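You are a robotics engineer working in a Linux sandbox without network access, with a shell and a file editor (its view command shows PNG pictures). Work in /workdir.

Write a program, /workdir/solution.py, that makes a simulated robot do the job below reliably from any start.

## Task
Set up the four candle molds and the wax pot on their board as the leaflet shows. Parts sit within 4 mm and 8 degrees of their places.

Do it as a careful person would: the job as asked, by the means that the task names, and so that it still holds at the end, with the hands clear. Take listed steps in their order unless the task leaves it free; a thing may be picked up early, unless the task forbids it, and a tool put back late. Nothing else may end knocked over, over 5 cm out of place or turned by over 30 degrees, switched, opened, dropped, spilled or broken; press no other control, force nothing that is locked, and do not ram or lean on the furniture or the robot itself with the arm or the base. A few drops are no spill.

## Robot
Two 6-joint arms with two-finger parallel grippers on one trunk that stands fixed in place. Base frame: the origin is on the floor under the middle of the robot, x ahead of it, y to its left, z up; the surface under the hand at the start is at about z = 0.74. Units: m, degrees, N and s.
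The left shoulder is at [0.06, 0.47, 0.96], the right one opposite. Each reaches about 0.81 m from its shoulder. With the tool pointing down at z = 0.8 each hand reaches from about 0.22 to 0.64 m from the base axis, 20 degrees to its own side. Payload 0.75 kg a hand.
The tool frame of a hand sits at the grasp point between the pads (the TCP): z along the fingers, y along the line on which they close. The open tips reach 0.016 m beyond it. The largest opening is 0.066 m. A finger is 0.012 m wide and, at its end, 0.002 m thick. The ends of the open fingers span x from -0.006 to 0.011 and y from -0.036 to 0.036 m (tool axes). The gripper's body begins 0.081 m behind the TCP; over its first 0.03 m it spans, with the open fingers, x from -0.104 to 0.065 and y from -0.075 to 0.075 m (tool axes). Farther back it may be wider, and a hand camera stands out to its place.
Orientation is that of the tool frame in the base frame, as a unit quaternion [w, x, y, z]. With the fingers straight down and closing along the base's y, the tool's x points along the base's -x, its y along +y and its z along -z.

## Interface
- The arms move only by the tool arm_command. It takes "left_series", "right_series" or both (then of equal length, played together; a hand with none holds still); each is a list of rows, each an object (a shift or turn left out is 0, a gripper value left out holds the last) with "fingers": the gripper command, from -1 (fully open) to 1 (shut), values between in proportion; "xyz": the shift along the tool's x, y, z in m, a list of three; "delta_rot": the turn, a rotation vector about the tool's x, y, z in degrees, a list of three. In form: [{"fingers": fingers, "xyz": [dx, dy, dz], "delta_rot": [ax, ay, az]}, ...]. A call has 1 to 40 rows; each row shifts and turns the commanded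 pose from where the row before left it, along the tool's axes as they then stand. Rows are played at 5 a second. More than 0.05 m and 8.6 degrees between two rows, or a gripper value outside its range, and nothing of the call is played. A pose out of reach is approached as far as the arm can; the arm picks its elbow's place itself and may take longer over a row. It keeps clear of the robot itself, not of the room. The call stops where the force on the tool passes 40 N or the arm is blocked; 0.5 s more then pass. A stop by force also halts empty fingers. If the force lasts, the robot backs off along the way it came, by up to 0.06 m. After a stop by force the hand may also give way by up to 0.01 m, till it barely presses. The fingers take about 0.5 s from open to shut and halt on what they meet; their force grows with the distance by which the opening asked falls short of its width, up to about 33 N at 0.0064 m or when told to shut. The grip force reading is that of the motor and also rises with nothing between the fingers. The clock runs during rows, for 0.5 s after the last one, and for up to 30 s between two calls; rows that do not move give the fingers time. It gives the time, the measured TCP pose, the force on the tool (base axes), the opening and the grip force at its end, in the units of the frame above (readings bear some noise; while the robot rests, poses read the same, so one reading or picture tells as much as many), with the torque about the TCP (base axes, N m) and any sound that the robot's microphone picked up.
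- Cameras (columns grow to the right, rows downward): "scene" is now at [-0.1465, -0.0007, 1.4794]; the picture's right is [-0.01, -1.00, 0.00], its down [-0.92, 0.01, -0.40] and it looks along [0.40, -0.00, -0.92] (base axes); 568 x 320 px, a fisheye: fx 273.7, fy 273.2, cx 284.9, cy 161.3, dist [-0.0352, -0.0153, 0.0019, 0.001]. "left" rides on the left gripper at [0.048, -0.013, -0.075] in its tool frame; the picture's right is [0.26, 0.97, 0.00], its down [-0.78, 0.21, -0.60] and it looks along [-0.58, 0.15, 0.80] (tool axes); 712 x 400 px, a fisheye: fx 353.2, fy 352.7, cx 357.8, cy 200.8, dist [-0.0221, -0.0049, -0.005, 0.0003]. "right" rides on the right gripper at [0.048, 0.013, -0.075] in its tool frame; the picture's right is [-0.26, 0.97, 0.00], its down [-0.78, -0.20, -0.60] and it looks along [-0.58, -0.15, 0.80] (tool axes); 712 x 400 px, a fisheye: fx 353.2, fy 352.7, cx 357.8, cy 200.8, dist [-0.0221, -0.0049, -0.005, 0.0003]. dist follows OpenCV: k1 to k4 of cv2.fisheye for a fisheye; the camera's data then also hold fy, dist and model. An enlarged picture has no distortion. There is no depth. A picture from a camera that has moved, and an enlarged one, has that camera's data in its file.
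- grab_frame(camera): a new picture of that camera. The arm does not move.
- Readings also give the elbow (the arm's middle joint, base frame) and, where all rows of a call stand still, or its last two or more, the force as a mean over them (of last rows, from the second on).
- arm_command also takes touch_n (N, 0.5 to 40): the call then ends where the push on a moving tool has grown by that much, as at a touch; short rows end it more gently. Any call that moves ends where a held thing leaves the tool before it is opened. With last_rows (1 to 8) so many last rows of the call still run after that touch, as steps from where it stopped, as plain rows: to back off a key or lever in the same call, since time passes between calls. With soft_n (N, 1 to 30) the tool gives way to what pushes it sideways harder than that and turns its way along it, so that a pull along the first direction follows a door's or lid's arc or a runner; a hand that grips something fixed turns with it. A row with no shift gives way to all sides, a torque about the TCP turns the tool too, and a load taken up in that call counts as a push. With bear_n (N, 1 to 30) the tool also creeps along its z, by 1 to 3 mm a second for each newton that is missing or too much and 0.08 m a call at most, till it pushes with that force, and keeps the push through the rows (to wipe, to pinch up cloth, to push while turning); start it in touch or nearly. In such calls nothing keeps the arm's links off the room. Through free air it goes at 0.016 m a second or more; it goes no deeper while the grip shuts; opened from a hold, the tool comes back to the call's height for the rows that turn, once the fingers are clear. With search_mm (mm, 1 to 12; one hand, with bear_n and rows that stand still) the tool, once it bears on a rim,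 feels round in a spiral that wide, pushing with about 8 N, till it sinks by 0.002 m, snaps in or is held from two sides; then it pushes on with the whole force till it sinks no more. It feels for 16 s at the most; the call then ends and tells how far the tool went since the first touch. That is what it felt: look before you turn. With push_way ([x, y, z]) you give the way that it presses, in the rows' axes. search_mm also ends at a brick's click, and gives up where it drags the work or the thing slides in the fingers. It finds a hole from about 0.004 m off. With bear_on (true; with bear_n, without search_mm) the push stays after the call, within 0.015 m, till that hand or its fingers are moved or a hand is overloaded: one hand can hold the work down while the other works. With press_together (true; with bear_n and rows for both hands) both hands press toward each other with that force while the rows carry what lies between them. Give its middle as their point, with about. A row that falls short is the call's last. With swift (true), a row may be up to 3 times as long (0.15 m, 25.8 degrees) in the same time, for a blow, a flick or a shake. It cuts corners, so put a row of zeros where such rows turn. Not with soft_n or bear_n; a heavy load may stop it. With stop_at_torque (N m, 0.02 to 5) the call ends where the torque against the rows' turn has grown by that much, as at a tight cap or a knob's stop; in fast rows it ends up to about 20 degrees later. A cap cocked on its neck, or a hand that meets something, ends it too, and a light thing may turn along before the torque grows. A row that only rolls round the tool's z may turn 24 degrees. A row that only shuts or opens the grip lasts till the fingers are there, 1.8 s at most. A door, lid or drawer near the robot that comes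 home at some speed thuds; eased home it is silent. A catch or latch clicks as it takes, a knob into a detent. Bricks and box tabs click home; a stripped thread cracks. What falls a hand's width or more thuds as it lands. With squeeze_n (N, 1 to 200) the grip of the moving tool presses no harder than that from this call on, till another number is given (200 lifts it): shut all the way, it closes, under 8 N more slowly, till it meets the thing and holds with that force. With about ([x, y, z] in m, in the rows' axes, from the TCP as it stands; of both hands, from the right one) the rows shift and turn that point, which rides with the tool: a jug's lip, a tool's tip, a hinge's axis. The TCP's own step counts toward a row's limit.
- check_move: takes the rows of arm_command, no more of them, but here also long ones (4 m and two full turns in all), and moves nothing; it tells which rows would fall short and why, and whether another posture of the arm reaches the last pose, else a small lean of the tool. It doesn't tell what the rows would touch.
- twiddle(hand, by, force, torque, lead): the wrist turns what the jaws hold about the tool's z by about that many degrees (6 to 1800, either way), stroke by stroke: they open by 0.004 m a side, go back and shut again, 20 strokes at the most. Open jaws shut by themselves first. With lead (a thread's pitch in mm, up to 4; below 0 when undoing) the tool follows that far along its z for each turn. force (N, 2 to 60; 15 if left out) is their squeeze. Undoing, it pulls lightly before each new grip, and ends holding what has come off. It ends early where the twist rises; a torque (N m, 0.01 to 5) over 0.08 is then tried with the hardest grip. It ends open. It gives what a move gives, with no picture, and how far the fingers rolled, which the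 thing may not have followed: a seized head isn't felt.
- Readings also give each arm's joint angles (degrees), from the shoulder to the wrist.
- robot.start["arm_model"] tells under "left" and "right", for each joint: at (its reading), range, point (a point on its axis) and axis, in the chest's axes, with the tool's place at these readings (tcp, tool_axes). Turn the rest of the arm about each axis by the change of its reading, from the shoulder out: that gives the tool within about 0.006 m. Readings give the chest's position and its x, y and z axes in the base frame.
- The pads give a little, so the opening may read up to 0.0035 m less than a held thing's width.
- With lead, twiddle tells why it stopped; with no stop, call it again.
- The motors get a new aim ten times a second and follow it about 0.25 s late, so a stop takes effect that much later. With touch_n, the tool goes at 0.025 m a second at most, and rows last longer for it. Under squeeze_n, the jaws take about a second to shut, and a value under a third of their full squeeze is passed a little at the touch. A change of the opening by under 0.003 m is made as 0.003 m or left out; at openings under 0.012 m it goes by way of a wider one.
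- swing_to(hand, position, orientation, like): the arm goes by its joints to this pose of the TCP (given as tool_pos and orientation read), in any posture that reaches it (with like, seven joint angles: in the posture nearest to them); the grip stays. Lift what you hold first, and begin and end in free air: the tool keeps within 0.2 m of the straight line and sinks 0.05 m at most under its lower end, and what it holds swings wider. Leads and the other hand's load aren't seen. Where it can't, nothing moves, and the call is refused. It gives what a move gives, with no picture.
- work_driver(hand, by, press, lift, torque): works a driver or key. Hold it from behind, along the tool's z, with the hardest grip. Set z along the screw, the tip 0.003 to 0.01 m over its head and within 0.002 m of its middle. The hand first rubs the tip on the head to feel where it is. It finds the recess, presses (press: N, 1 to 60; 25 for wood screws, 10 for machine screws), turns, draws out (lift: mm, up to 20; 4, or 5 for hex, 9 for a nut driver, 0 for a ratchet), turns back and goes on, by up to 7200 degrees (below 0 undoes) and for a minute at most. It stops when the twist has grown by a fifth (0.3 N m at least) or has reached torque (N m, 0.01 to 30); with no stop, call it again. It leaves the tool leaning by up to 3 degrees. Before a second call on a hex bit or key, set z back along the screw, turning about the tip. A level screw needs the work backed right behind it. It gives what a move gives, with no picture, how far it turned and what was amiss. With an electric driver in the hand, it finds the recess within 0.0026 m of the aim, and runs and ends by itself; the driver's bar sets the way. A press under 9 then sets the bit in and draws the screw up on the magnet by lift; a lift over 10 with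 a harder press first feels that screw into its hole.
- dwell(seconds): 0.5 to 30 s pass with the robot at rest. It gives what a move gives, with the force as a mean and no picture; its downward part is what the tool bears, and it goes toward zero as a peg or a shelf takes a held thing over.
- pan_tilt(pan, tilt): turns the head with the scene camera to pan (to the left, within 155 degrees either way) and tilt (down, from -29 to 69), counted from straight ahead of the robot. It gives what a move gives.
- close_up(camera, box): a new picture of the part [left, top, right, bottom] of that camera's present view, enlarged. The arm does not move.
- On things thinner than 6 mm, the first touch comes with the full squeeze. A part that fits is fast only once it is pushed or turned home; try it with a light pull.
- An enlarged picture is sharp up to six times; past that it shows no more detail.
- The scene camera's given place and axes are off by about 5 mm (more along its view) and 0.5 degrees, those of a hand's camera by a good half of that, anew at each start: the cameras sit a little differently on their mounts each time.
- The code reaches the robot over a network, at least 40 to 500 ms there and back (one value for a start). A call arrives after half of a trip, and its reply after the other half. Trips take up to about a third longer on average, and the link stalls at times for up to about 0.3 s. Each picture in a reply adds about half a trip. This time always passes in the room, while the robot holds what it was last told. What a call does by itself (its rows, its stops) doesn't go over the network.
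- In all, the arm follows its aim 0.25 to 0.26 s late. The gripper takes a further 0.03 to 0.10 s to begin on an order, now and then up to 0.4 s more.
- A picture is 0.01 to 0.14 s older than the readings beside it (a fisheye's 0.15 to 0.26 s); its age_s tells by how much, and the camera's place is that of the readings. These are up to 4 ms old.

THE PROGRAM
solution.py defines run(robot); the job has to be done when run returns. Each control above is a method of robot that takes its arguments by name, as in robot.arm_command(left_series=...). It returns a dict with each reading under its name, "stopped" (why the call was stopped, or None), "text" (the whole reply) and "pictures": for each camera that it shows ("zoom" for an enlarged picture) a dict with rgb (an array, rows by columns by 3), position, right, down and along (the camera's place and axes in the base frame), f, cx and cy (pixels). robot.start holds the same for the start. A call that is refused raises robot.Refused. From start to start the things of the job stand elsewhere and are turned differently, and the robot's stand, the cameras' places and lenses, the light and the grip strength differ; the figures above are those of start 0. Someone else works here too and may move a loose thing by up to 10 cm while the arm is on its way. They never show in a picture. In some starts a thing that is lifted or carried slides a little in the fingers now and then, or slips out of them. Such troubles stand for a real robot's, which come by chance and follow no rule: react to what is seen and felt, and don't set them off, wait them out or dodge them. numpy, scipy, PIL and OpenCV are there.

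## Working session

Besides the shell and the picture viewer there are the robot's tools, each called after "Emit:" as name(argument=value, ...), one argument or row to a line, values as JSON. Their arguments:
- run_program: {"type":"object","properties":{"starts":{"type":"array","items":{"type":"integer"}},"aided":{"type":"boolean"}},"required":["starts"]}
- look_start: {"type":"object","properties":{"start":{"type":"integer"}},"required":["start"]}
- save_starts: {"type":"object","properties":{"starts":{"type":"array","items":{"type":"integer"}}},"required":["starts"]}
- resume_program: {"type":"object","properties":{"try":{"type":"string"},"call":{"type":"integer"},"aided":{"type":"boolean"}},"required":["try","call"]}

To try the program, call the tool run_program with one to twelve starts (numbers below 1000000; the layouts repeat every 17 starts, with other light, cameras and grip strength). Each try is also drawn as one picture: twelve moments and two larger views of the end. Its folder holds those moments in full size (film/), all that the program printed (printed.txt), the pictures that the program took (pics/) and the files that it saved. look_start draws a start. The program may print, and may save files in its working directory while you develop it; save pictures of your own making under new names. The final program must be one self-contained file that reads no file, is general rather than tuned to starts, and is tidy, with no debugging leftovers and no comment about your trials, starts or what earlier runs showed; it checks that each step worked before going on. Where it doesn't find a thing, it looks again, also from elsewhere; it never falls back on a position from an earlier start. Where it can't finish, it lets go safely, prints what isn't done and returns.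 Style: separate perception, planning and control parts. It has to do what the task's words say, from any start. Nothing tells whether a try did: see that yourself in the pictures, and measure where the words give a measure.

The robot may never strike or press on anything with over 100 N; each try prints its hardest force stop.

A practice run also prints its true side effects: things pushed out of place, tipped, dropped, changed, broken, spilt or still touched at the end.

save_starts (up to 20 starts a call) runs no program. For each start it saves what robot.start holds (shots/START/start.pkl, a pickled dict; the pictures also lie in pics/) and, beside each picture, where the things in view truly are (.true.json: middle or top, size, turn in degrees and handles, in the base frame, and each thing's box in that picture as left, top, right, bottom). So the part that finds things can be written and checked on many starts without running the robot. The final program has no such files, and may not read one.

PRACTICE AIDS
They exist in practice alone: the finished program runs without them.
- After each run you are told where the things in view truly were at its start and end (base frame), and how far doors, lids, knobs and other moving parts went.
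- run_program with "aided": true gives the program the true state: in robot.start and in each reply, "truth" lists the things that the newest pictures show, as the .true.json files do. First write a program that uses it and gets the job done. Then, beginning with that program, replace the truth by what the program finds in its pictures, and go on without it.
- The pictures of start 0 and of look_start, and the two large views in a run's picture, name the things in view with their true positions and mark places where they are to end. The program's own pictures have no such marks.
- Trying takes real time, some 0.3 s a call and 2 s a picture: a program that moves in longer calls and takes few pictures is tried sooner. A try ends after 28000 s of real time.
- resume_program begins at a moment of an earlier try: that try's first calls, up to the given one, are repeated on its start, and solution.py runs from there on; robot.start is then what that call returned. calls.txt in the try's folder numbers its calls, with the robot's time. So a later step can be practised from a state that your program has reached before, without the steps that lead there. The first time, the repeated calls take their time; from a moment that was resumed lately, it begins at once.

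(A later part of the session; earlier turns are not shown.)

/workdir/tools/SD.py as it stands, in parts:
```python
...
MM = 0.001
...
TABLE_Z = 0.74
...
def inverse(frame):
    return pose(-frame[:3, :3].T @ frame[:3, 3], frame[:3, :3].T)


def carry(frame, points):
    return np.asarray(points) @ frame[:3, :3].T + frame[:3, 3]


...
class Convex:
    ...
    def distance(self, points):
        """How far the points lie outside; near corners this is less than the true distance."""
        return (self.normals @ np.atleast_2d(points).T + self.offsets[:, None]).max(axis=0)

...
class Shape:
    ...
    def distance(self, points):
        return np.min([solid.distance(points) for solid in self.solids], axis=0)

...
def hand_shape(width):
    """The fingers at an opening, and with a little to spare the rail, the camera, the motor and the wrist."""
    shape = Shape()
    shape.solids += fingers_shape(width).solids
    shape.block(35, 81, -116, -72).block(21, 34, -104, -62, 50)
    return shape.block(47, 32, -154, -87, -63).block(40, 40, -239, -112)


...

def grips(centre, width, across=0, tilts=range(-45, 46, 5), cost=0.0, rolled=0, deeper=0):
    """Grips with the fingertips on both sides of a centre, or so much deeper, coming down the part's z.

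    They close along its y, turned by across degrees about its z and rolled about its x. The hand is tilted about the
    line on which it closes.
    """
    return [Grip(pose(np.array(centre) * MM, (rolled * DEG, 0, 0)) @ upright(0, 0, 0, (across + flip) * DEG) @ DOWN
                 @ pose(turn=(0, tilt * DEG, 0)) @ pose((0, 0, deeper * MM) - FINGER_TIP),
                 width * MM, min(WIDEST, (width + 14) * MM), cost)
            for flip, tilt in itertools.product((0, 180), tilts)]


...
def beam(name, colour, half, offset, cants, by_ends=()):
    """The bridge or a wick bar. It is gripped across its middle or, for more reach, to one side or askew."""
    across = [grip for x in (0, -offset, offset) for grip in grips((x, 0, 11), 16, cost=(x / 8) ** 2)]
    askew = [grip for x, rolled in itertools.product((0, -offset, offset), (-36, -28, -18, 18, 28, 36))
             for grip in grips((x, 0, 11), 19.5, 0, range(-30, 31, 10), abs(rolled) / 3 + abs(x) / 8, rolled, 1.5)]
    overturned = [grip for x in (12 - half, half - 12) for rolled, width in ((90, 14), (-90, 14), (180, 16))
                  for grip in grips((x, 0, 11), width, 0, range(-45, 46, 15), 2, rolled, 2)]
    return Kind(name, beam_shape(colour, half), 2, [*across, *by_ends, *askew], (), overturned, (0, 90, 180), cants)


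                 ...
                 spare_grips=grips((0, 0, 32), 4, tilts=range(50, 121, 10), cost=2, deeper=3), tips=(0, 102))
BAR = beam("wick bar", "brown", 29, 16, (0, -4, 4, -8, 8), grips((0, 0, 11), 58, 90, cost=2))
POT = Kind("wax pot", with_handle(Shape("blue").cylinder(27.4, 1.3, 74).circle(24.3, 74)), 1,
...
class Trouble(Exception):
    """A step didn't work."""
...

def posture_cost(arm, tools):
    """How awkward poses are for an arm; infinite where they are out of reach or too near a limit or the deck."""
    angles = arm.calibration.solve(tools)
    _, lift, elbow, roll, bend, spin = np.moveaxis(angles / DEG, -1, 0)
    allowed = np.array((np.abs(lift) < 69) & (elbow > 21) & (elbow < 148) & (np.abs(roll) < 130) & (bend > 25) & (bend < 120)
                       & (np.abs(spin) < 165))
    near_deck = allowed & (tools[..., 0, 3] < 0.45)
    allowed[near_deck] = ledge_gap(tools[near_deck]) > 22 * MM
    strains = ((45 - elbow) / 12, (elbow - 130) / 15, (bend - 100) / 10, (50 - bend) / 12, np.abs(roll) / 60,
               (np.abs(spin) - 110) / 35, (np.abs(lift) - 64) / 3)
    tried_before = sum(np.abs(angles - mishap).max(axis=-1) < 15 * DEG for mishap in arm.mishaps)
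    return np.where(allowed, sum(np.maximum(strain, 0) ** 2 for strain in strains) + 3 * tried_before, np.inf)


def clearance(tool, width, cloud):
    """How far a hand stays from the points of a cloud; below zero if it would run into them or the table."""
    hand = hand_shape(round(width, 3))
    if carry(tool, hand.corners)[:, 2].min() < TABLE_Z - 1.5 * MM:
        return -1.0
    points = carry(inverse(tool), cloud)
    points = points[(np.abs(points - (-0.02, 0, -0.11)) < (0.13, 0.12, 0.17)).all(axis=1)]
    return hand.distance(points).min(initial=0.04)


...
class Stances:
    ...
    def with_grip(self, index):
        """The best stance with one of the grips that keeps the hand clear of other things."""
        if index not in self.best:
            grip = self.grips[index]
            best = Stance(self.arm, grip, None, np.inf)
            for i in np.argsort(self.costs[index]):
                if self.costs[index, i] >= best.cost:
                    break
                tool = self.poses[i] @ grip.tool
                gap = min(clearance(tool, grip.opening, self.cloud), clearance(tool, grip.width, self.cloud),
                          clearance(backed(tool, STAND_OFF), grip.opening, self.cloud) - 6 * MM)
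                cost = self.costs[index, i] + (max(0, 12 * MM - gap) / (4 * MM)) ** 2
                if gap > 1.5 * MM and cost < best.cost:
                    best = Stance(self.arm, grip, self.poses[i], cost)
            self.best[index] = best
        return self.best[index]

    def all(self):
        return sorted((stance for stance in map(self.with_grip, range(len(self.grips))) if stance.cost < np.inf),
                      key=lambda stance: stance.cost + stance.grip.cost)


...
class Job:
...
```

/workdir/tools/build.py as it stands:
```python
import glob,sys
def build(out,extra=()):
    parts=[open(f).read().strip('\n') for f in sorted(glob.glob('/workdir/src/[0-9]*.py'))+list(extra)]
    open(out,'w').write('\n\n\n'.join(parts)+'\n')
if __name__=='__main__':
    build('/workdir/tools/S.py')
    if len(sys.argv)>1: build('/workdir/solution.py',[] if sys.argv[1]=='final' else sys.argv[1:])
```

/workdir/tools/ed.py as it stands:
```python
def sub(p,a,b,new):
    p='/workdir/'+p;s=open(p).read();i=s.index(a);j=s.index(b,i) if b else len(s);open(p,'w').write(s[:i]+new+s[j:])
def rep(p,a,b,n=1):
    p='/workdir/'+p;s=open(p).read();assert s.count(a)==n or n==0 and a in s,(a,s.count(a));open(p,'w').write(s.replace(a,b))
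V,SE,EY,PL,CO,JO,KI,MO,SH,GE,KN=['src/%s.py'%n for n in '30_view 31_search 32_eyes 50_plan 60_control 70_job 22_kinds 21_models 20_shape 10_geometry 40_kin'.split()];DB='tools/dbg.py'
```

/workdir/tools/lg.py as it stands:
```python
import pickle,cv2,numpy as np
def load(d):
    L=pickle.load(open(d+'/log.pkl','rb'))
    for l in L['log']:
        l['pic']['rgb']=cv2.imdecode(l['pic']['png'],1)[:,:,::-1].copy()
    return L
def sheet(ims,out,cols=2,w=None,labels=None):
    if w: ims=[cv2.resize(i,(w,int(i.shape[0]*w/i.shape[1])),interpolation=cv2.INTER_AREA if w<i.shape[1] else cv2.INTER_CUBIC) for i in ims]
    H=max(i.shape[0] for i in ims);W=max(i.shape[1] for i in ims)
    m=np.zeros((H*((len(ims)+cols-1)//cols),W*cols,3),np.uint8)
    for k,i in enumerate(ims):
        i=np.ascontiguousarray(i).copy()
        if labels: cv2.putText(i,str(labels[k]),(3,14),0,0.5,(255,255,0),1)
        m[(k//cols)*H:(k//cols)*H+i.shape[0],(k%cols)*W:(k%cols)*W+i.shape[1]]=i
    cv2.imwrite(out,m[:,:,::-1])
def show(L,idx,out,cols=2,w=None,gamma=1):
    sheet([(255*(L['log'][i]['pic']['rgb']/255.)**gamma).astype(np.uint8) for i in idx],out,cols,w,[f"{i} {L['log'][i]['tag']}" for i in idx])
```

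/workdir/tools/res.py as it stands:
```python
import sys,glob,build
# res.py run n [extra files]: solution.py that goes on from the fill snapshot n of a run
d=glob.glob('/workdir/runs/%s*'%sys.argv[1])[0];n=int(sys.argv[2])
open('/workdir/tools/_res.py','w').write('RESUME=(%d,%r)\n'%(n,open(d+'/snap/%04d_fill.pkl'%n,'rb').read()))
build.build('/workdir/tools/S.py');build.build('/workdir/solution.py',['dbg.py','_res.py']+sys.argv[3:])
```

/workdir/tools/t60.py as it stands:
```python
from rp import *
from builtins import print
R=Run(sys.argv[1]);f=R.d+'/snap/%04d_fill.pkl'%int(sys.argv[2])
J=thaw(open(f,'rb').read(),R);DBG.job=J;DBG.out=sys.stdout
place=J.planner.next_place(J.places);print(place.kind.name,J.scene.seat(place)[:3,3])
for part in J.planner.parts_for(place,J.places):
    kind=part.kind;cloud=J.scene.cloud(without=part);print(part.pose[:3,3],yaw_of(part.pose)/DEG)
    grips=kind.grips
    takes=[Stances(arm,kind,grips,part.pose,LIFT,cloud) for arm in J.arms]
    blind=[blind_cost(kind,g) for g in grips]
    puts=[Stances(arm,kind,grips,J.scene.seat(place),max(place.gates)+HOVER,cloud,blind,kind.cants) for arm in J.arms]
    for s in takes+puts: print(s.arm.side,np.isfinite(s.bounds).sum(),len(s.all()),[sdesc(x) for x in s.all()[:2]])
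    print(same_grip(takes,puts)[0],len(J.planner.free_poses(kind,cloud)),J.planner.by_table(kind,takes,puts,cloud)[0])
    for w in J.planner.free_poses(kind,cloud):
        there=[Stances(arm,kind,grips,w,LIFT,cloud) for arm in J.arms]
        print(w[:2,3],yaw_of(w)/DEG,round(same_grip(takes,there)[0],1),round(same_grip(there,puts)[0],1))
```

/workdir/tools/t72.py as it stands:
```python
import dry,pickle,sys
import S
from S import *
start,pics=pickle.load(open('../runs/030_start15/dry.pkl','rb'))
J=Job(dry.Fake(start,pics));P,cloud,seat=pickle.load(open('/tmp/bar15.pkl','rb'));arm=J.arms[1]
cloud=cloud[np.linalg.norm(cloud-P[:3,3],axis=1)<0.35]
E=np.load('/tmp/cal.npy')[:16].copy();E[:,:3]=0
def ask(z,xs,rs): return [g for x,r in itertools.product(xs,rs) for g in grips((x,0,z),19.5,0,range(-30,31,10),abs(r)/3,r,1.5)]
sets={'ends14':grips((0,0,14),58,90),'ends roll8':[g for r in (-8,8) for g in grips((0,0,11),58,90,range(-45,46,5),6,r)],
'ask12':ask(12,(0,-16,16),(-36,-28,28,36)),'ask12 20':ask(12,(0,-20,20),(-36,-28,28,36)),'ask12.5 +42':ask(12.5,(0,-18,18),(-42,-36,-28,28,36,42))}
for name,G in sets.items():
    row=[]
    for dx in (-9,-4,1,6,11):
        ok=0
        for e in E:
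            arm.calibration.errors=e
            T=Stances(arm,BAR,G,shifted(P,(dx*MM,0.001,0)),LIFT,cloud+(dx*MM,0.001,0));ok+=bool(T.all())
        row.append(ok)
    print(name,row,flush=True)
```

```bash
cd /workdir/tools; export OMP_NUM_THREADS=1 OPENBLAS_NUM_THREADS=1; cat > e3.py <<'E'
from ed import *
rep(KI,'grips((x, 0, 11), 19.5,','grips((x, 0, 12), 19.5,')
rep(KI,'grips((0, 0, 11), 58, 90, cost=2))','grips((0, 0, 11), 58, 90, cost=2) + grips((0, 0, 14), 58, 90, cost=14))')
rep(PL,'''    allowed = np.array((np.abs(lift) < 69) & (elbow > 21) & (elbow < 148) & (np.abs(roll) < 130) & (bend > 25) & (bend < 120)
                       & (np.abs(spin) < 165))
''','''    allowed = np.array((np.abs(lift) < 69 + 0.7 * daring(arm)) & (elbow > 21 - 5 * daring(arm)) & (elbow < 148)
                       & (np.abs(roll) < 130) & (bend > 25 - 10 * daring(arm)) & (bend < 120) & (np.abs(spin) < 165))
''')
rep(PL,'''def posture_cost(''','''def daring(arm):
    """How much of the usual margins is given up, from 0 to 1. It grows with repeated setbacks."""
    return np.clip(len(arm.mishaps) - 1, 0, 2) / 2


def posture_cost(''')
rep(PL,'if gap > 1.5 * MM and cost < best.cost:','if gap > (1.5 - 2.5 * daring(self.arm)) * MM and cost < best.cost:')
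E
python3 e3.py; python3 build.py dbg.py; python3 - <<'E'
s=open('t72.py').read()
a=s.index("def ask");b=s.index("for name,G")
s=s[:a]+"sets={'now':BAR.grips,'daring':BAR.grips}\n"+s[b:].replace("    row=[]","    row=[];arm.mishaps=[np.zeros(6)]*3*(name=='daring')").replace("(-9,-4,1,6,11)","(-9,-4,1,6,11,16)")
open('t72.py','w').write(s)
E
python3 t72.py
```

```text
now [16, 12, 0, 0, 0, 0]
daring [16, 16, 16, 16, 15, 0]
```

Emit:
run_program(
  starts=[100,103,105,107],
  aided=true,
)

```text
start 100: the program ran to its end; ended at 1465 s after 578 calls; force stops 0; side effects: none; picture: runs/033_start100/film.png
truly, at the start (base frame, m): mold board middle [0.533, 0.115, 0.757], turned -90.0 degrees; floor seal middle [0.431, 0.183, 0.748], turned 146.0 degrees; side panel middle [0.522, 0.514, 0.794], turned 3.0 degrees; side panel middle [0.524, 0.473, 0.794], turned 3.0 degrees; side panel middle [0.527, 0.431, 0.794], turned 3.0 degrees; side panel middle [0.529, 0.389, 0.794], turned 3.0 degrees; clamp collar middle [0.487, 0.617, 0.752], turned -110.0 degrees; long bridge middle [0.746, 0.375, 0.749], turned -156.0 degrees; long wick pin middle [0.395, 0.44, 0.801], turned -79.0 degrees; votive mold middle [0.407, -0.35, 0.765], turned 7.0 degrees; short wick pin middle [0.45, -0.137, 0.78], turned 107.0 degrees; wick bar middle [0.577, -0.211, 0.749], turned -87.0 degrees; votive mold middle [0.552, -0.285, 0.765], turned 177.0 degrees; short wick pin middle [0.431, 0.364, 0.78], turned -96.0 degrees; wick bar middle [0.632, -0.054, 0.749], turned -48.0 degrees; votive mold middle [0.574, -0.137, 0.765], turned -3.0 degrees
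truly, at the end (base frame, m): mold board middle [0.533, 0.115, 0.757], turned -90.0 degrees; floor seal middle [0.533, 0.265, 0.776], turned -90.0 degrees; side panel middle [0.506, 0.264, 0.798], turned -90.0 degrees; side panel middle [0.561, 0.264, 0.798], turned -90.0 degrees; side panel middle [0.534, 0.237, 0.798], turned 0.0 degrees; clamp collar middle [0.534, 0.264, 0.85], turned 90.0 degrees; long bridge middle [0.533, 0.265, 0.857], turned 90.0 degrees; long wick pin middle [0.534, 0.265, 0.831], turned -105.0 degrees; votive mold middle [0.533, 0.04, 0.773], turned -54.0 degrees; short wick pin middle [0.532, 0.04, 0.792], turned 14.0 degrees; wick bar middle [0.533, 0.04, 0.803], turned 180.0 degrees; votive mold middle [0.534, 0.108, 0.773], turned -152.0 degrees; short wick pin middle [0.532, 0.178, 0.792], turned -66.0 degrees; wick bar middle [0.653, -0.032, 0.749], turned -31.0 degrees; votive mold middle [0.533, 0.178, 0.773], turned 133.0 degrees; short wick pin middle [0.535, 0.108, 0.792], turned 96.0 degrees
Setback: the floor seal isn't where it was.
Placed a floor seal.
Placed a wide panel.
Placed a wide panel.
Placed a narrow panel.
Placed a narrow panel.
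Placed a collar.
Placed a bridge.
Placed a long wick pin.
Placed a votive mold.
Placed a votive mold.
Placed a votive mold.
Placed a short wick pin.
Placed a short wick pin.
Placed a short wick pin.
Placed a wick bar.
Placed a wick bar.
Setback: the fingers missed the wick bar.
Setback: the right arm doesn't reach there.
Setback: no wick bar is to be seen that a hand can bring to its place.
Setback: no wick bar is to be seen that a hand can bring to its place.
Setback: no wick bar is to be seen that a hand can bring to its place.
Setback: no wick bar is to be seen that a hand can bring to its place.
Setback: no wick bar is to be seen that a hand can bring to its place.
Setback: no wick bar is to be seen that a hand can bring to its place.
Giving up: too many setbacks.
Not in place: 1 x wick bar, 1 x wax pot
placed 16 calls 578 t 1464.5 cpu 244

start 103: the program ran to its end; ended at 1403 s after 571 calls; force stops 0; side effects: none; picture: runs/033_start103/film.png
truly, at the start (base frame, m): mold board middle [0.503, -0.039, 0.757], turned -92.0 degrees; floor seal middle [0.393, -0.047, 0.748], turned -55.0 degrees; side panel middle [0.497, 0.382, 0.794], turned -16.0 degrees; side panel middle [0.485, 0.342, 0.794], turned -16.0 degrees; side panel middle [0.473, 0.302, 0.794], turned -16.0 degrees; side panel middle [0.461, 0.261, 0.794], turned -16.0 degrees; clamp collar middle [0.354, 0.15, 0.752], turned 56.0 degrees; long bridge middle [0.604, 0.271, 0.749], turned -76.0 degrees; long wick pin middle [0.349, 0.328, 0.801], turned -116.0 degrees; votive mold middle [0.607, -0.305, 0.765], turned 132.0 degrees; short wick pin middle [0.312, 0.017, 0.78], turned 155.0 degrees; wick bar middle [0.386, -0.234, 0.749], turned -147.0 degrees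; votive mold middle [0.488, -0.562, 0.765], turned -113.0 degrees; short wick pin middle [0.405, -0.131, 0.78], turned -47.0 degrees; wick bar middle [0.349, -0.451, 0.749], turned 83.0 degrees; votive mold middle [0.512, -0.306, 0.765], turned -113.0 degrees
truly, at the end (base frame, m): mold board middle [0.503, -0.039, 0.757], turned -92.0 degrees; floor seal middle [0.507, 0.112, 0.776], turned -1.0 degrees; side panel middle [0.48, 0.112, 0.798], turned -91.0 degrees; side panel middle [0.508, 0.139, 0.798], turned -2.0 degrees; side panel middle [0.535, 0.111, 0.798], turned 88.0 degrees; side panel middle [0.507, 0.084, 0.798], turned -2.0 degrees; clamp collar middle [0.507, 0.111, 0.85], turned -2.0 degrees; long bridge middle [0.507, 0.112, 0.857], turned -91.0 degrees; long wick pin middle [0.508, 0.112, 0.831], turned 149.0 degrees; votive mold middle [0.505, 0.024, 0.773], turned 85.0 degrees; short wick pin middle [0.502, -0.045, 0.792], turned 139.0 degrees; wick bar middle [0.506, 0.024, 0.803], turned -2.0 degrees; votive mold middle [0.502, -0.113, 0.773], turned -145.0 degrees; short wick pin middle [0.501, -0.112, 0.792], turned 145.0 degrees; wick bar middle [0.502, -0.112, 0.803], turned 178.0 degrees; votive mold middle [0.502, -0.045, 0.773], turned 171.0 degrees
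Placed a floor seal.
Placed a wide panel.
Placed a wide panel.
Placed a narrow panel.
Placed a narrow panel.
Placed a collar.
Placed a bridge.
Placed a long wick pin.
Placed a votive mold.
Placed a votive mold.
Placed a votive mold.
Placed a short wick pin.
Placed a short wick pin.
Placed a short wick pin.
Placed a wick bar.
Placed a wick bar.
Placed a wick bar.
Placed a wax pot.
All parts are in place.
placed 18 calls 571 t 1402.3 cpu 127

start 105: the program ran to its end; ended at 1250 s after 526 calls; force stops 0; side effects: none; picture: runs/033_start105/film.png
truly, at the start (base frame, m): mold board middle [0.487, 0.039, 0.757], turned -88.0 degrees; floor seal middle [0.38, 0.127, 0.748], turned -91.0 degrees; side panel middle [0.581, 0.428, 0.794], turned -33.0 degrees; side panel middle [0.558, 0.393, 0.794], turned -33.0 degrees; side panel middle [0.536, 0.357, 0.794], turned -33.0 degrees; side panel middle [0.513, 0.322, 0.794], turned -33.0 degrees; clamp collar middle [0.353, 0.215, 0.752], turned -62.0 degrees; long bridge middle [0.29, 0.32, 0.749], turned 63.0 degrees; long wick pin middle [0.355, 0.476, 0.801], turned -78.0 degrees; votive mold middle [0.301, -0.186, 0.765], turned -66.0 degrees; short wick pin middle [0.364, 0.031, 0.78], turned 55.0 degrees; wick bar middle [0.325, -0.12, 0.749], turned 4.0 degrees; votive mold middle [0.397, -0.284, 0.765], turned 116.0 degrees; short wick pin middle [0.283, -0.073, 0.78], turned -109.0 degrees; wick bar middle [0.306, -0.441, 0.749], turned -12.0 degrees; votive mold middle [0.321, -0.342, 0.765], turned 92.0 degrees
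truly, at the end (base frame, m): mold board middle [0.487, 0.039, 0.757], turned -88.0 degrees; floor seal middle [0.482, 0.189, 0.776], turned -88.0 degrees; side panel middle [0.455, 0.188, 0.798], turned -88.0 degrees; side panel middle [0.481, 0.216, 0.798], turned 2.0 degrees; side panel middle [0.509, 0.19, 0.798], turned -88.0 degrees; side panel middle [0.483, 0.161, 0.798], turned 2.0 degrees; clamp collar middle [0.481, 0.189, 0.85], turned -88.0 degrees; long bridge middle [0.482, 0.188, 0.857], turned -88.0 degrees; long wick pin middle [0.482, 0.188, 0.831], turned -148.0 degrees; votive mold middle [0.485, 0.101, 0.773], turned -138.0 degrees; short wick pin middle [0.486, 0.1, 0.792], turned 57.0 degrees; wick bar middle [0.486, 0.101, 0.803], turned -178.0 degrees; votive mold middle [0.487, 0.033, 0.773], turned 37.0 degrees; short wick pin middle [0.487, 0.033, 0.792], turned -94.0 degrees; wick bar middle [0.49, -0.035, 0.803], turned -178.0 degrees; votive mold middle [0.491, -0.035, 0.773], turned -11.0 degrees
Placed a floor seal.
Placed a wide panel.
Placed a wide panel.
Placed a narrow panel.
Placed a narrow panel.
Placed a collar.
Placed a bridge.
Placed a long wick pin.
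Placed a votive mold.
Placed a votive mold.
Placed a votive mold.
Placed a short wick pin.
Placed a short wick pin.
Placed a short wick pin.
Placed a wick bar.
Placed a wick bar.
Placed a wick bar.
Placed a wax pot.
All parts are in place.
placed 18 calls 526 t 1249.7 cpu 144

start 107: the program ran to its end; ended at 1127 s after 481 calls; force stops 0; side effects: none; picture: runs/033_start107/film.png
truly, at the start (base frame, m): mold board middle [0.431, 0.0, 0.757], turned -91.0 degrees; floor seal middle [0.571, 0.205, 0.748], turned -72.0 degrees; side panel middle [0.451, 0.411, 0.794], turned -4.0 degrees; side panel middle [0.449, 0.369, 0.794], turned -4.0 degrees; side panel middle [0.446, 0.328, 0.794], turned -4.0 degrees; side panel middle [0.444, 0.286, 0.794], turned -4.0 degrees; clamp collar middle [0.317, 0.287, 0.752], turned -100.0 degrees; long bridge middle [0.305, 0.121, 0.749], turned -123.0 degrees; long wick pin middle [0.352, 0.393, 0.801], turned -89.0 degrees; votive mold middle [0.27, -0.285, 0.765], turned 8.0 degrees; short wick pin middle [0.328, -0.112, 0.78], turned 5.0 degrees; wick bar middle [0.279, -0.18, 0.749], turned 115.0 degrees; votive mold middle [0.532, -0.124, 0.765], turned -46.0 degrees; short wick pin middle [0.556, 0.023, 0.78], turned 165.0 degrees; wick bar middle [0.508, -0.401, 0.749], turned 70.0 degrees; votive mold middle [0.495, -0.496, 0.765], turned 72.0 degrees
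truly, at the end (base frame, m): mold board middle [0.431, 0.0, 0.757], turned -91.0 degrees; floor seal middle [0.434, 0.15, 0.776], turned 179.0 degrees; side panel middle [0.407, 0.15, 0.798], turned -91.0 degrees; side panel middle [0.435, 0.177, 0.798], turned -1.0 degrees; side panel middle [0.434, 0.123, 0.798], turned -1.0 degrees; clamp collar middle [0.434, 0.15, 0.85], turned -91.0 degrees; long bridge middle [0.435, 0.149, 0.857], turned -91.0 degrees; long wick pin middle [0.435, 0.149, 0.831], turned -109.0 degrees; votive mold middle [0.432, -0.006, 0.773], turned 127.0 degrees; short wick pin middle [0.431, -0.006, 0.792], turned 50.0 degrees; wick bar middle [0.432, 0.062, 0.803], turned -1.0 degrees; votive mold middle [0.432, 0.062, 0.773], turned -2.0 degrees; short wick pin middle [0.432, 0.062, 0.792], turned -106.0 degrees; wick bar middle [0.43, -0.074, 0.803], turned -1.0 degrees; votive mold middle [0.43, -0.074, 0.773], turned 63.0 degrees; short wick pin middle [0.43, -0.074, 0.792], turned 167.0 degrees
Placed a floor seal.
Placed a wide panel.
Placed a wide panel.
Placed a narrow panel.
Placed a narrow panel.
Placed a collar.
Placed a bridge.
Placed a long wick pin.
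Placed a votive mold.
Placed a votive mold.
Placed a votive mold.
Placed a short wick pin.
Placed a short wick pin.
Placed a short wick pin.
Placed a wick bar.
Placed a wick bar.
Placed a wick bar.
Placed a wax pot.
All parts are in place.
placed 18 calls 481 t 1126.9 cpu 140
```

```bash
cd /workdir/tools; python3 st.py 033 | cut -c1-900; grep -n -B12 -A22 "fingers missed" ../runs/033_start100/trace.txt | sed 's/  */ /g' | cut -c1-190
```

```text
033_start100 39:floor seal Setback: the floor seal isn't where it was.; 335:votive mold set_down; 379:votive mold set_down; 561:wick bar Setback: the fingers missed the wick bar.; 568:wick bar Setback: the right arm doesn't reach there.; 572:wick bar Setback: no wick bar is to be seen that a hand can bring to its place.; 573:wick bar Setback: no wick bar is to be seen that a hand can bring to its place.; 574:wick bar Setback: no wick bar is to be seen that a hand can bring to its place.; 575:wick bar Setback: no wick bar is to be seen that a hand can bring to its place.; 576:wick bar Setback: no wick bar is to be seen that a hand can bring to its place.; 577:wick bar Setback: no wick bar is to be seen that a hand can bring to its place.; 577:wick bar Giving up: too many setbacks.; 578:wick bar Not in place: 1 x wick bar, 1 x wax pot
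    low: FI.floor se=0.03@39 WAb=0.24@248
033_start103 
    low: WA.collar=0.07@200
033_start105 338:short wick pin dh[0.2 0.3 2.2][ 0.3 -0.2 -0. ]; 482:wick bar dh[-0.1  0.1 -2.5][1.1 0.2 0.5]; 510:wax pot dh[-1.9  0.  -5.2][ 0.1  1.9 -0.2]
    low: WA.collar=0.30@197 WAb=0.53@170 WA.narrow p=0.57@170 WA.wick bar=0.59@487
033_start107 47:floor seal dh[ 0.1 -0.1 -3.8][ 0.  -0.8  0.1]; 208:bridge dh[ 1.   0.1 -0.3][ 0.4 -4.1  0. ]; 210:bridge(4.0)#2; 445:wick bar dh[-0.   0.2 -2.7][ 0.2 -0.   0.1]
    low: WA.collar=0.53@184 WA.narrow p=0.55@159
413- 548 1290.0 lower n1 to 0.0 off(1.0 -0.1 -0.2) @(6.5 0.8 53.8)(-0.1 -0.4 90.0) F[0 1 1] 
414- 549 1290.9 set_fingers 30.0 -> 30.0 g0.0 F[ 1 0 -1]
415- 551 1293.2 FIND_SEATED l b0.85/137(-0.3 0.1 -0.0) | wick b 0.87/179 @(6.5 0.2 54.1)(0.1 0.1 90.1) 1.4s 0.8715083798882681
416- 551 1293.2 PRINT Placed a wick bar.
417- 551 1293.2 fill wick bar (-62.0 0.0 54.0)
418- 551 1293.2 take r lean37 c4.1 w20 q[ 31 68 40 24 39 -118]
419- 552 1312.2 set_fingers 33.5 -> 33.3 g0.1 F[-1 0 0]
420- 555 1327.5 FIND_PART r | wick b 0.98/248 @(168.4 98.2 -0.1)(-0.1 0.0 41.8) ERR (-0.6 -0.8 -0.1) yaw -0.2 tilt 0.1/0 0.3s 
421- 556 1329.8 settle n1 off(0.8 -0.4 -1.0) 0.2 F[ 7 4 -2]
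422- 559 1336.7 settle n2 off(0.3 0.1 1.6) 0.1 F[ 0 0 -1]
423- 560 1338.0 set_fingers 0.0 -> 0.0 g24.6 F[5 3 0]
424- 561 1339.0 set_fingers 33.5 -> 33.9 g0.1 F[-2 1 1]
425: 561 1339.0 PRINT Setback: the fingers missed the wick bar.
426- 561 1339.0 recover 
427- 563 1341.6 set_fingers 33.9 -> 33.9 g0.0 F[-1 -1 1]
428- 565 1351.9 fill wick bar (-62.0 0.0 54.0)
429- 565 1351.9 take r lean36 c4.9 w20 q[34 66 45 6 32 78]
430- 566 1369.0 set_fingers 33.5 -> 33.9 g0.1 F[1 0 0]
431- 568 1377.1 FIND_PART r | wick b 0.87/206 @(147.3 119.0 0.4)(-0.1 -0.0 -121.3) ERR (0.3 -1.0 0.4) yaw -0.3 tilt 0.1/0 0.5s 
432- 568 1377.1 PRINT Setback: the right arm doesn't reach there.
433- 568 1377.1 recover 
434- 570 1380.5 set_fingers 33.9 -> 33.9 g0.0 F[-4 -3 0]
435- 572 1389.8 fill wick bar (-62.0 0.0 54.0)
436- 572 1389.8 PRINT Setback: no wick bar is to be seen that a hand can bring to its place.
437- 572 1389.8 recover 
438- 573 1402.5 fill wick bar (-62.0 0.0 54.0)
439- 573 1402.5 PRINT Setback: no wick bar is to be seen that a hand can bring to its place.
440- 573 1402.5 recover 
441- 574 1414.6 fill wick bar (-62.0 0.0 54.0)
442- 574 1414.6 PRINT Setback: no wick bar is to be seen that a hand can bring to its place.
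443- 574 1414.6 recover 
444- 575 1425.4 fill wick bar (-62.0 0.0 54.0)
445- 575 1425.4 PRINT Setback: no wick bar is to be seen that a hand can bring to its place.
446- 575 1425.4 recover 
447- 576 1437.8 fill wick bar (-62.0 0.0 54.0)
```

```bash
cd /workdir/tools; export OMP_NUM_THREADS=1 OPENBLAS_NUM_THREADS=1; cat > e4.py <<'E'
from ed import *
rep(KI,'grips((x, 0, 12), 19.5, 0, range(-30, 31, 10), abs(rolled) / 3 + abs(x) / 8, rolled, 1.5)]','grips((x, 0, 10), 20, 0, range(-30, 31, 10), abs(rolled) / 3 + abs(x) / 8, rolled, 2, 11)]')
rep(KI,'cost=0.0, rolled=0, deeper=0):','cost=0.0, rolled=0, deeper=0, room=14):')
rep(KI,'(width + 14) * MM','(width + room) * MM')
rep(KI,'''    line on which it closes.
''','''    line on which it closes, and opens wider than the width by some room.
''')
rep(PL,'''    """How far a hand stays from the points of a cloud; below zero if it would run into them or the table."""
    hand = hand_shape(round(width, 3))
    if carry(tool, hand.corners)[:, 2].min() < TABLE_Z - 1.5 * MM:
        return -1.0
    points = carry(inverse(tool), cloud)
    points = points[(np.abs(points - (-0.02, 0, -0.11)) < (0.13, 0.12, 0.17)).all(axis=1)]
    return hand.distance(points).min(initial=0.04)
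''','''    """How far a hand stays from the points of a cloud, or from bearing on the table harder than its soft arm lets pass."""
    hand, points = hand_shape(round(width, 3)), carry(inverse(tool), cloud)
    points = points[(np.abs(points - (-0.02, 0, -0.11)) < (0.13, 0.12, 0.17)).all(axis=1)]
    return min(hand.distance(points).min(initial=0.04), carry(tool, hand.corners)[:, 2].min() - TABLE_Z + 5.5 * MM)
''')
E
python3 e4.py; python3 build.py; python3 t72.py; python3 t60.py 033_start100 551 | head -8 | cut -c1-250; python3 res.py 033_start100 551
```

```text
now [16, 9, 0, 0, 0, 0]
daring [16, 16, 16, 16, 15, 0]
wick bar [0.54 0.18 0.79]
[ 0.64 -0.06  0.74] 132.07989760304167
left 0 0 []
right 50 10 ['r lean37 c9.5 w20 q[32 68 41 23 38 63]', 'r lean37 c9.5 w20 q[32 68 41 23 38 63]']
left 396 202 ['l lean0 c3.5 w16 q[31 53 52  0 77 30]', 'l lean0 c3.5 w16 q[31 53 52  0 77 30]']
right 0 0 []
inf 36 35.60891128218316
[ 0.38 -0.06] 0.0 30.1 6.0
```

Emit:
resume_program(
  try="033_start100",
  call=551,
  aided=true,
)

```text
start 100: the program ran to its end; ended at 1517 s after 81 calls; force stops 0; side effects: none; picture: runs/034_start100/film.png
truly, at the start (base frame, m): mold board middle [0.533, 0.115, 0.757], turned -90.0 degrees; floor seal middle [0.431, 0.183, 0.748], turned 146.0 degrees; side panel middle [0.522, 0.514, 0.794], turned 3.0 degrees; side panel middle [0.524, 0.473, 0.794], turned 3.0 degrees; side panel middle [0.527, 0.431, 0.794], turned 3.0 degrees; side panel middle [0.529, 0.389, 0.794], turned 3.0 degrees; clamp collar middle [0.487, 0.617, 0.752], turned -110.0 degrees; long bridge middle [0.746, 0.375, 0.749], turned -156.0 degrees; long wick pin middle [0.395, 0.44, 0.801], turned -79.0 degrees; votive mold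 middle [0.407, -0.35, 0.765], turned 7.0 degrees; short wick pin middle [0.45, -0.137, 0.78], turned 107.0 degrees; wick bar middle [0.577, -0.211, 0.749], turned -87.0 degrees; votive mold middle [0.552, -0.285, 0.765], turned 177.0 degrees; short wick pin middle [0.431, 0.364, 0.78], turned -96.0 degrees; wick bar middle [0.632, -0.054, 0.749], turned -48.0 degrees; votive mold middle [0.574, -0.137, 0.765], turned -3.0 degrees
truly, at the end (base frame, m): mold board middle [0.533, 0.115, 0.757], turned -90.0 degrees; floor seal middle [0.533, 0.265, 0.776], turned -90.0 degrees; side panel middle [0.506, 0.264, 0.798], turned -90.0 degrees; side panel middle [0.561, 0.264, 0.798], turned -90.0 degrees; side panel middle [0.534, 0.237, 0.798], turned 0.0 degrees; clamp collar middle [0.534, 0.264, 0.85], turned 90.0 degrees; long bridge middle [0.533, 0.265, 0.857], turned 90.0 degrees; long wick pin middle [0.534, 0.265, 0.831], turned -105.0 degrees; votive mold middle [0.533, 0.04, 0.773], turned -54.0 degrees; short wick pin middle [0.532, 0.04, 0.792], turned 14.0 degrees; wick bar middle [0.533, 0.04, 0.803], turned 180.0 degrees; votive mold middle [0.534, 0.108, 0.773], turned -152.0 degrees; short wick pin middle [0.532, 0.178, 0.792], turned -66.0 degrees; wick bar middle [0.531, 0.178, 0.803], turned 0.0 degrees; votive mold middle [0.533, 0.178, 0.773], turned 133.0 degrees; short wick pin middle [0.535, 0.108, 0.792], turned 96.0 degrees
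Placed a wick bar.
Placed a wax pot.
All parts are in place.
placed 18 calls 632 t 1516.7 cpu 29
```

```bash
cd /workdir/tools; sed 's/  */ /g' ../runs/034_start100/trace.txt | cut -c1-170 | head -32; cat ov.py | head -20
```

```text
 551 1293.4 fill wick bar (-62.0 0.0 54.0)
 551 1293.4 take r lean35 c9.7 w58 q[36 65 44 4 34 -9]
 552 1310.8 set_fingers 66.0 -> 66.0 g0.2 F[ 0 0 -1]
 555 1326.5 FIND_PART r | wick b 1.00/213 @(168.6 98.4 0.3)(-0.1 0.0 -138.2) ERR (-0.4 -0.6 0.3) yaw -0.2 tilt 0.1/0 0.3s 
 556 1328.8 settle n1 off(0.1 -0.8 1.0) 0.2 F[-3 -3 -1]
 558 1333.6 settle n1 off(-0.1 -0.5 -1.2) 0.1 F[-1 0 -2]
 559 1335.5 set_fingers 0.0 -> 56.7 g33.3 F[8 5 0]
 561 1338.8 CHECK_LOAD r L0.99/188 dh(-0.0 -1.0 0.6)(-0.3 0.1 0.1) @(167.5 100.5 36.1)(0.3 -0.5 -138.5) ERR (-0.4 -0.6 1.1) yaw 0.5 tilt 0.5/1 0.4s 
 564 1352.6 CHECK_LOAD r L1.00/188 dh(0.0 0.1 -0.0)(0.0 -0.0 0.0) @(117.3 -146.3 15.8)(0.0 -0.1 149.5) ERR (-1.7 -0.3 0.8) yaw 0.5 tilt 0.1/0 0.3s 
 564 1352.6 set_down r lean35 c0.0 w58 q[ 69 62 50 -38 74 111]
 566 1356.8 lower n2 to 0.0 off(0.9 1.9 1.2) @(116.2 -145.4 1.0)(-0.0 -0.4 149.8) F[0 1 2] 
 567 1357.9 set_fingers 66.0 -> 66.0 g0.0 F[-1 1 0]
 568 1360.5 fill wick bar (-62.0 0.0 54.0)
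 568 1360.5 take l lean0 c0.0 w16 q[ 55 61 45 0 76 -67]
 571 1378.0 FIND_PART l | wick b 0.87/221 @(119.4 -144.8 -0.2)(-0.0 0.0 -30.4) ERR (0.4 0.2 -0.2) yaw -0.4 tilt 0.1/0 0.4s 
 572 1381.0 settle n1 off(-0.4 0.1 2.4) 0.2 F[ 0 1 -1]
 576 1390.1 settle n3 off(0.1 0.2 0.0) 0.2 F[ 3 -4 -1]
 577 1391.2 set_fingers 0.0 -> 14.7 g32.8 F[ 3 -4 0]
 579 1394.5 CHECK_LOAD l L0.95/144 dh(-0.1 0.0 -0.2)(0.1 0.2 -0.0) @(120.0 -143.2 35.0)(-0.3 -0.3 -30.3) ERR (0.9 -0.2 -0.0) yaw -0.3 tilt 0.4/0 0.4s 
 579 1394.5 insert l lean0 c0.0 w16 q[31 53 52 0 77 30]
 581 1408.4 pass_gate (38.0)
 582 1408.4 WATCH l L0.95/144 dh(-0.0 -0.1 0.0)(-0.1 0.1 -0.0) @(-60.5 1.4 104.9)(0.1 0.0 90.1) ERR (-0.5 -0.6 0.9) yaw 0.1 tilt 0.1/0 b0.89/228(0.2 -0.3 -0.3) | short 0.
 583 1411.3 settle n1 off(0.9 -0.4 -0.0) 0.2 F[ 4 -3 0]
 584 1411.3 WATCH l L0.98/144 dh(0.0 -0.0 0.0)(-0.0 -0.0 0.0) @(-63.4 -1.4 95.1)(-0.1 -0.1 90.2) ERR (-0.4 -0.4 0.1) yaw 0.2 tilt 0.1/0 b0.92/223(0.1 0.1 -0.1) | short 0.
 585 1413.8 settle n1 off(0.5 0.1 0.4) 0.2 F[-1 2 -1]
 589 1420.8 lower n4 to 7.0 off(0.5 -0.4 6.5) @(-63.4 -1.7 60.5)(-0.0 -0.3 90.0) F[ 6 -4 -1] 
 589 1420.8 pass_gate (4.0)
 590 1420.8 WATCH l b0.89/191(-0.1 0.1 0.1) | votive 1.00/66 @(-62.4 -0.1 8.1)(-0.6 -0.3 -15.0) ERR (0.3 -0.2 0.3) yaw 0.0 tilt 0.7/0 0.4s 
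 593 1426.0 settle n3 off(0.1 -0.5 -0.3) 0.2 F[ 3 -3 -1]
 594 1428.1 lower n1 to 0.0 off(0.8 0.3 0.9) @(-63.5 0.1 54.9)(-0.0 -0.1 90.0) F[-1 -1 0] 
 595 1429.2 set_fingers 30.0 -> 29.7 g0.0 F[ 6 -3 0]
 597 1431.5 FIND_SEATED l b0.94/178(0.3 0.0 0.2) | wick b 0.96/177 @(-63.3 -2.0 54.0)(-0.5 -0.5 89.6) ERR (-0.3 -1.1 0.0) yaw -0.4 tilt 0.7/0 0.4s 0.96045197740113
import sys,glob,cv2,numpy as np
from lg import sheet
# ov.py run cols width n1 n2 ...  (prefix r for raw picture)
d=glob.glob('/workdir/runs/%s*'%sys.argv[1])[0];ims=[]
for a in sys.argv[4:]:
    if a[0]=='r': im=(255*(cv2.imread(glob.glob(d+'/pics/%03d_*.png'%int(a[1:]))[0])/255.)**0.7).astype(np.uint8)
    else: im=cv2.imread(glob.glob(d+'/ov/%04d_*.jpg'%int(a))[0])
    ims.append(im[:,:,::-1])
sheet(ims,'/workdir/view/a.png',int(sys.argv[2]),int(sys.argv[3]),sys.argv[4:])
```

```bash
cd /workdir/tools; cat > noends.py <<'E'
for _g in BAR.grips:
    if _g.width>0.05: _g.cost=200
_ns=Job.next_step
def ns(self):
    _ns(self); raise Trouble('enough')
Job.next_step=ns
E
python3 res.py 033_start100 551 noends.py; for s in 100 103 105 107; do grep -A22 "fill bridge" ../runs/033_start$s/trace.txt | grep -E "pass_gate|lower|SEATED|WATCH" | sed 's/  */ /g; s/ERR [^|b]*//g' | cut -c1-190 | head -12; done
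```

```text
 247 590.0 pass_gate (11.0)
 248 590.0 WATCH l L0.97/148 dh(0.2 0.1 -0.1)(0.1 -0.1 -0.0) @(-150.5 0.4 131.5)(0.1 0.1 -179.9) b0.24/59(0.0 0.0 0.0) | collar 0.85/354 @(-150.2 -0.1 98.2)(0.1 -0.2 -179.5) 
 250 592.4 WATCH l L0.97/148 dh(0.0 -0.0 0.0)(-0.0 -0.0 -0.0) @(-150.1 0.5 122.9)(-0.0 -0.0 179.8) b0.96/28(0.0 0.0 0.0) | collar 0.83/327 @(-150.3 -0.1 98.3)(0.1 -0.3 -179.5) 
 253 598.1 lower n1 to 7.0 off(0.5 -0.5 6.6) @(-149.9 -0.1 114.6)(-0.2 -0.1 180.0) F[-1 0 -1] 
 253 598.1 pass_gate (4.0)
 254 598.1 WATCH l b0.00/0(0.0 0.0 0.0) | collar 0.84/281 @(-150.4 0.2 98.3)(0.1 -0.4 -179.5) 
 257 603.6 lower n1 to 0.0 off(1.4 -0.5 0.9) @(-150.0 1.1 108.9)(-0.6 -0.3 -179.8) F[-1 1 2] 
 260 607.0 FIND_SEATED l b1.00/66(0.7 0.6 -0.3) | bridge 0.94/197 @(-149.3 0.5 108.7)(0.1 -0.1 179.9) 
 222 559.9 pass_gate (11.0)
 223 559.9 WATCH l L0.91/178 dh(-0.1 -0.1 0.1)(-0.2 0.2 0.0) @(-151.5 -0.8 128.7)(0.3 0.3 0.0) b0.99/161(0.5 -0.4 0.0) | collar 0.81/278 @(-150.0 -0.4 98.1)(0.2 -0.0 -89.5) 
 225 562.9 WATCH l L0.93/178 dh(0.1 0.0 0.1)(-0.0 -0.2 -0.0) @(-149.6 0.3 122.4)(-0.4 -0.2 0.2) b0.99/158(0.2 0.2 0.1) | collar 0.80/272 @(-149.9 -0.5 98.2)(0.3 -0.1 -89.5) 
 232 576.9 lower n2 to 7.0 off(-0.2 -1.9 5.2) @(-148.1 -1.0 113.2)(-0.4 -0.3 -0.0) F[ 7 -6 5] 
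 232 576.9 pass_gate (4.0)
 233 576.9 WATCH l b0.99/184(-0.4 -0.1 -0.1) | collar 0.81/273 @(-150.4 -0.9 98.2)(0.2 -0.2 -89.4) 
 244 597.1 lower n1 to 0.0 off(-0.1 -0.2 0.0) @(-150.4 -1.4 108.0)(-0.1 -0.1 -0.1) F[ 3 -2 1] 
 247 602.4 FIND_SEATED l b1.00/373(-0.1 -0.2 0.1) | bridge 0.94/244 @(-150.4 -0.8 108.2)(-0.1 0.1 -0.0) 
 216 499.7 pass_gate (11.0)
 217 499.7 WATCH l L0.91/189 dh(0.1 0.1 -0.0)(0.3 -0.2 0.1) @(-149.9 -1.0 133.7)(0.2 0.4 179.9) b1.00/227(-0.5 -0.0 0.1) | collar 0.84/276 @(-150.4 -0.2 97.9)(-0.0 0.3 -179.8) 
 219 502.6 WATCH l L0.90/189 dh(-0.0 0.0 0.1)(0.0 0.0 0.0) @(-150.3 -0.6 120.2)(-0.0 0.1 -179.8) b1.00/229(0.4 -0.1 0.1) | collar 0.80/242 @(-150.4 -0.2 97.9)(0.0 0.4 -179.8) 
 222 508.5 lower n1 to 7.0 off(-0.0 -0.1 6.5) @(-150.5 -0.4 114.5)(-0.0 -0.1 -179.9) F[ 2 -2 0] 
 222 508.5 pass_gate (4.0)
 223 508.5 WATCH l b1.00/232(0.3 0.2 -0.1) | collar 0.83/248 @(-150.4 -0.4 97.8)(0.2 0.5 -179.9) 
 224 511.3 lower n1 to 0.0 off(-0.4 -0.3 -0.0) @(-150.3 -1.0 108.0)(-0.3 -0.0 -179.9) F[-3 2 -1] 
 227 514.8 FIND_SEATED l b1.00/383(-0.0 -0.1 -0.0) | bridge 0.76/244 @(-150.8 -1.1 108.2)(-0.1 0.3 -179.9) 
 200 488.7 pass_gate (11.0)
 201 488.7 WATCH l L0.85/178 dh(0.6 0.2 -1.1)(0.1 -1.1 0.1) @(-150.8 -0.0 130.2)(1.1 0.2 -179.7) b1.00/213(-0.5 -0.0 0.0) | collar 0.78/260 @(-149.6 0.6 98.3)(0.4 -0.1 90.2) 
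 203 492.2 WATCH l L0.88/178 dh(0.0 -0.0 0.0)(-0.0 -0.0 0.0) @(-149.7 -0.4 122.0)(-0.2 -0.1 179.8) b1.00/185(0.5 -0.2 -0.0) | collar 0.78/258 @(-149.6 0.5 98.3)(0.4 -0.2 90.2) 
 204 495.9 lower n1 to 7.0 off(-0.2 0.2 6.7) @(-149.9 -0.0 114.7)(-0.1 -0.1 -180.0) F[-2 2 -1] 
 204 495.9 pass_gate (4.0)
 205 495.9 WATCH l b1.00/180(-0.1 0.4 -0.0) | collar 0.81/259 @(-149.6 0.5 98.3)(0.4 -0.2 90.2) 
 206 498.6 lower n1 to 0.0 off(1.3 -2.1 3.5) @(-147.7 1.4 111.5)(-0.7 -0.7 -179.8) F[0 1 5] 
 208 500.2 WATCH l L0.93/169 dh(1.0 0.1 -0.3)(0.4 -4.1 0.0) @(-151.2 -0.4 115.6)(4.0 0.3 -180.0) b1.00/217(-0.1 -0.5 0.1) | collar 0.81/258 @(-150.3 -0.1 98.3)(0.1 -0.2 90.1) 
 210 504.9 lower n1 to 0.0 off(-0.3 0.4 1.2) @(-151.3 -1.1 109.2)(-0.2 -0.2 -179.8) F[0 0 0] 
```

Emit:
resume_program(
  try="033_start100",
  call=551,
  aided=true,
)

```text
start 100: the program ran to its end; ended at 1564 s after 84 calls; force stops 0; side effects: none; picture: runs/035_start100/film.png
truly, at the start (base frame, m): mold board middle [0.533, 0.115, 0.757], turned -90.0 degrees; floor seal middle [0.431, 0.183, 0.748], turned 146.0 degrees; side panel middle [0.522, 0.514, 0.794], turned 3.0 degrees; side panel middle [0.524, 0.473, 0.794], turned 3.0 degrees; side panel middle [0.527, 0.431, 0.794], turned 3.0 degrees; side panel middle [0.529, 0.389, 0.794], turned 3.0 degrees; clamp collar middle [0.487, 0.617, 0.752], turned -110.0 degrees; long bridge middle [0.746, 0.375, 0.749], turned -156.0 degrees; long wick pin middle [0.395, 0.44, 0.801], turned -79.0 degrees; votive mold middle [0.407, -0.35, 0.765], turned 7.0 degrees; short wick pin middle [0.45, -0.137, 0.78], turned 107.0 degrees; wick bar middle [0.577, -0.211, 0.749], turned -87.0 degrees; votive mold middle [0.552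, -0.285, 0.765], turned 177.0 degrees; short wick pin middle [0.431, 0.364, 0.78], turned -96.0 degrees; wick bar middle [0.632, -0.054, 0.749], turned -48.0 degrees; votive mold middle [0.574, -0.137, 0.765], turned -3.0 degrees
truly, at the end (base frame, m): mold board middle [0.533, 0.115, 0.757], turned -90.0 degrees; floor seal middle [0.533, 0.265, 0.776], turned -90.0 degrees; side panel middle [0.506, 0.264, 0.798], turned -90.0 degrees; side panel middle [0.561, 0.264, 0.798], turned -90.0 degrees; side panel middle [0.534, 0.237, 0.798], turned 0.0 degrees; clamp collar middle [0.534, 0.264, 0.85], turned 90.0 degrees; long bridge middle [0.533, 0.265, 0.857], turned 90.0 degrees; votive mold middle [0.533, 0.04, 0.773], turned -54.0 degrees; short wick pin middle [0.532, 0.04, 0.792], turned 14.0 degrees; wick bar middle [0.533, 0.04, 0.803], turned 180.0 degrees; votive mold middle [0.534, 0.108, 0.773], turned -152.0 degrees; short wick pin middle [0.532, 0.178, 0.792], turned -66.0 degrees; wick bar middle [0.532, 0.178, 0.803], turned 0.0 degrees; votive mold middle [0.533, 0.177, 0.773], turned 133.0 degrees; short wick pin middle [0.535, 0.108, 0.792], turned 96.0 degrees; wick bar middle [0.534, 0.108, 0.803], turned -180.0 degrees
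Setback: the fingers missed the wick bar.
Setback: the right arm doesn't reach there.
Placed a wick bar.
Giving up: enough.
Not in place: 1 x wax pot
placed 17 calls 635 t 1563.6 cpu 61
```

```bash
cd /workdir/tools; sed 's/  */ /g' ../runs/035_start100/trace.txt | cut -c1-170 | head -30; ls ../runs/035_start100/pics | head -12;  ls ../runs/035_start100/ov | head
```

```text
 551 1293.4 fill wick bar (-62.0 0.0 54.0)
 551 1293.4 take r lean37 c9.5 w20 q[32 68 41 23 38 63]
 552 1310.6 set_fingers 31.0 -> 30.3 g0.0 F[-2 0 0]
 555 1326.1 FIND_PART r | wick b 0.98/216 @(168.9 98.4 -0.0)(-0.1 0.0 41.7) ERR (-0.1 -0.6 -0.0) yaw -0.3 tilt 0.1/0 0.3s 
 556 1328.4 settle n1 off(0.2 0.4 -0.4) 0.2 F[ 7 4 -1]
 564 1345.8 settle n7 off(0.6 -0.4 2.9) 0.2 F[-1 -2 0]
 565 1346.9 set_fingers 0.0 -> 15.0 g33.3 F[0 0 3]
 566 1348.2 set_fingers 31.0 -> 30.9 g0.1 F[-1 -1 1]
 566 1348.2 PRINT Setback: the fingers missed the wick bar.
 566 1348.2 recover 
 569 1360.0 fill wick bar (-62.0 0.0 54.0)
 569 1360.0 take r lean36 c8.9 w20 q[34 66 45 6 32 78]
 571 1384.6 FIND_PART r | wick b 0.97/195 @(160.8 107.8 0.2)(-0.1 0.0 42.9) ERR (-0.2 -0.2 0.2) yaw -0.1 tilt 0.1/0 0.3s 
 576 1396.1 settle n5 off(-0.9 0.7 -0.3) 0.3 F[ 2 2 -1]
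 576 1396.1 PRINT Setback: the right arm doesn't reach there.
 576 1396.1 recover 
 579 1407.8 fill wick bar (-62.0 0.0 54.0)
 579 1407.8 take r lean40 c11.1 w58 q[ 36 66 45 8 28 -14]
 580 1426.4 set_fingers 66.0 -> 66.0 g0.0 F[ 2 -1 2]
 582 1434.5 FIND_PART r | wick b 1.00/213 @(160.5 107.4 0.2)(-0.1 0.0 -136.8) ERR (-0.5 -0.6 0.2) yaw 0.2 tilt 0.1/0 0.3s 
 584 1438.3 settle n2 off(0.5 -0.3 -0.6) 0.2 F[-5 -3 0]
 590 1451.4 settle n5 off(0.2 0.3 2.2) 0.2 F[-6 -5 1]
 591 1453.0 set_fingers 0.0 -> 56.7 g33.5 F[ 5 3 -1]
 593 1455.7 CHECK_LOAD r L1.00/192 dh(-0.0 -1.2 1.0)(-0.3 -0.1 -0.1) @(160.6 107.5 31.9)(-0.3 0.0 -137.2) ERR (-0.4 -0.5 0.9) yaw 0.8 tilt 0.3/0 0.4s 
 596 1470.0 CHECK_LOAD r L0.99/192 dh(0.0 0.1 -0.0)(0.0 0.0 0.0) @(117.5 -147.6 16.6)(-0.3 -0.0 149.6) ERR (-2.6 -0.6 0.6) yaw 0.6 tilt 0.3/1 0.4s 
 596 1470.0 set_down r lean40 c0.0 w58 q[ 70 64 48 -42 77 113]
 598 1474.2 lower n2 to 0.0 off(0.3 1.8 1.1) @(116.2 -146.0 0.9)(0.1 -0.5 149.9) F[2 7 4] 
 599 1475.3 set_fingers 66.0 -> 66.0 g0.0 F[ 1 7 -1]
 600 1477.7 fill wick bar (-62.0 0.0 54.0)
 600 1477.7 take l lean0 c0.0 w16 q[ 55 61 45 0 76 -67]
605_zoom.json
605_zoom.png
609_zoom.json
609_zoom.png
626_zoom.json
626_zoom.png
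637_zoom.json
637_zoom.png
648_zoom.json
648_zoom.png
652_zoom.json
652_zoom.png
0555_find_part.jpg
0571_find_part.jpg
0582_find_part.jpg
0593_check_load.jpg
0596_check_load.jpg
0603_find_part.jpg
0610_check_load.jpg
0613_watch.jpg
0615_watch.jpg
0625_watch.jpg
```

```bash
cd /workdir/tools; python3 - <<'E'
from ed import *
rep(KI,'grips((x, 0, 10), 20, 0, range(-30, 31, 10), abs(rolled) / 3 + abs(x) / 8, rolled, 2, 11)]','grips((x, 0, 10), 18.7, 0, range(-30, 31, 10), abs(rolled) / 3 + abs(x) / 8, rolled, 2, 12)]')
E
python3 build.py dbg.py
```

```text
(no output)
```

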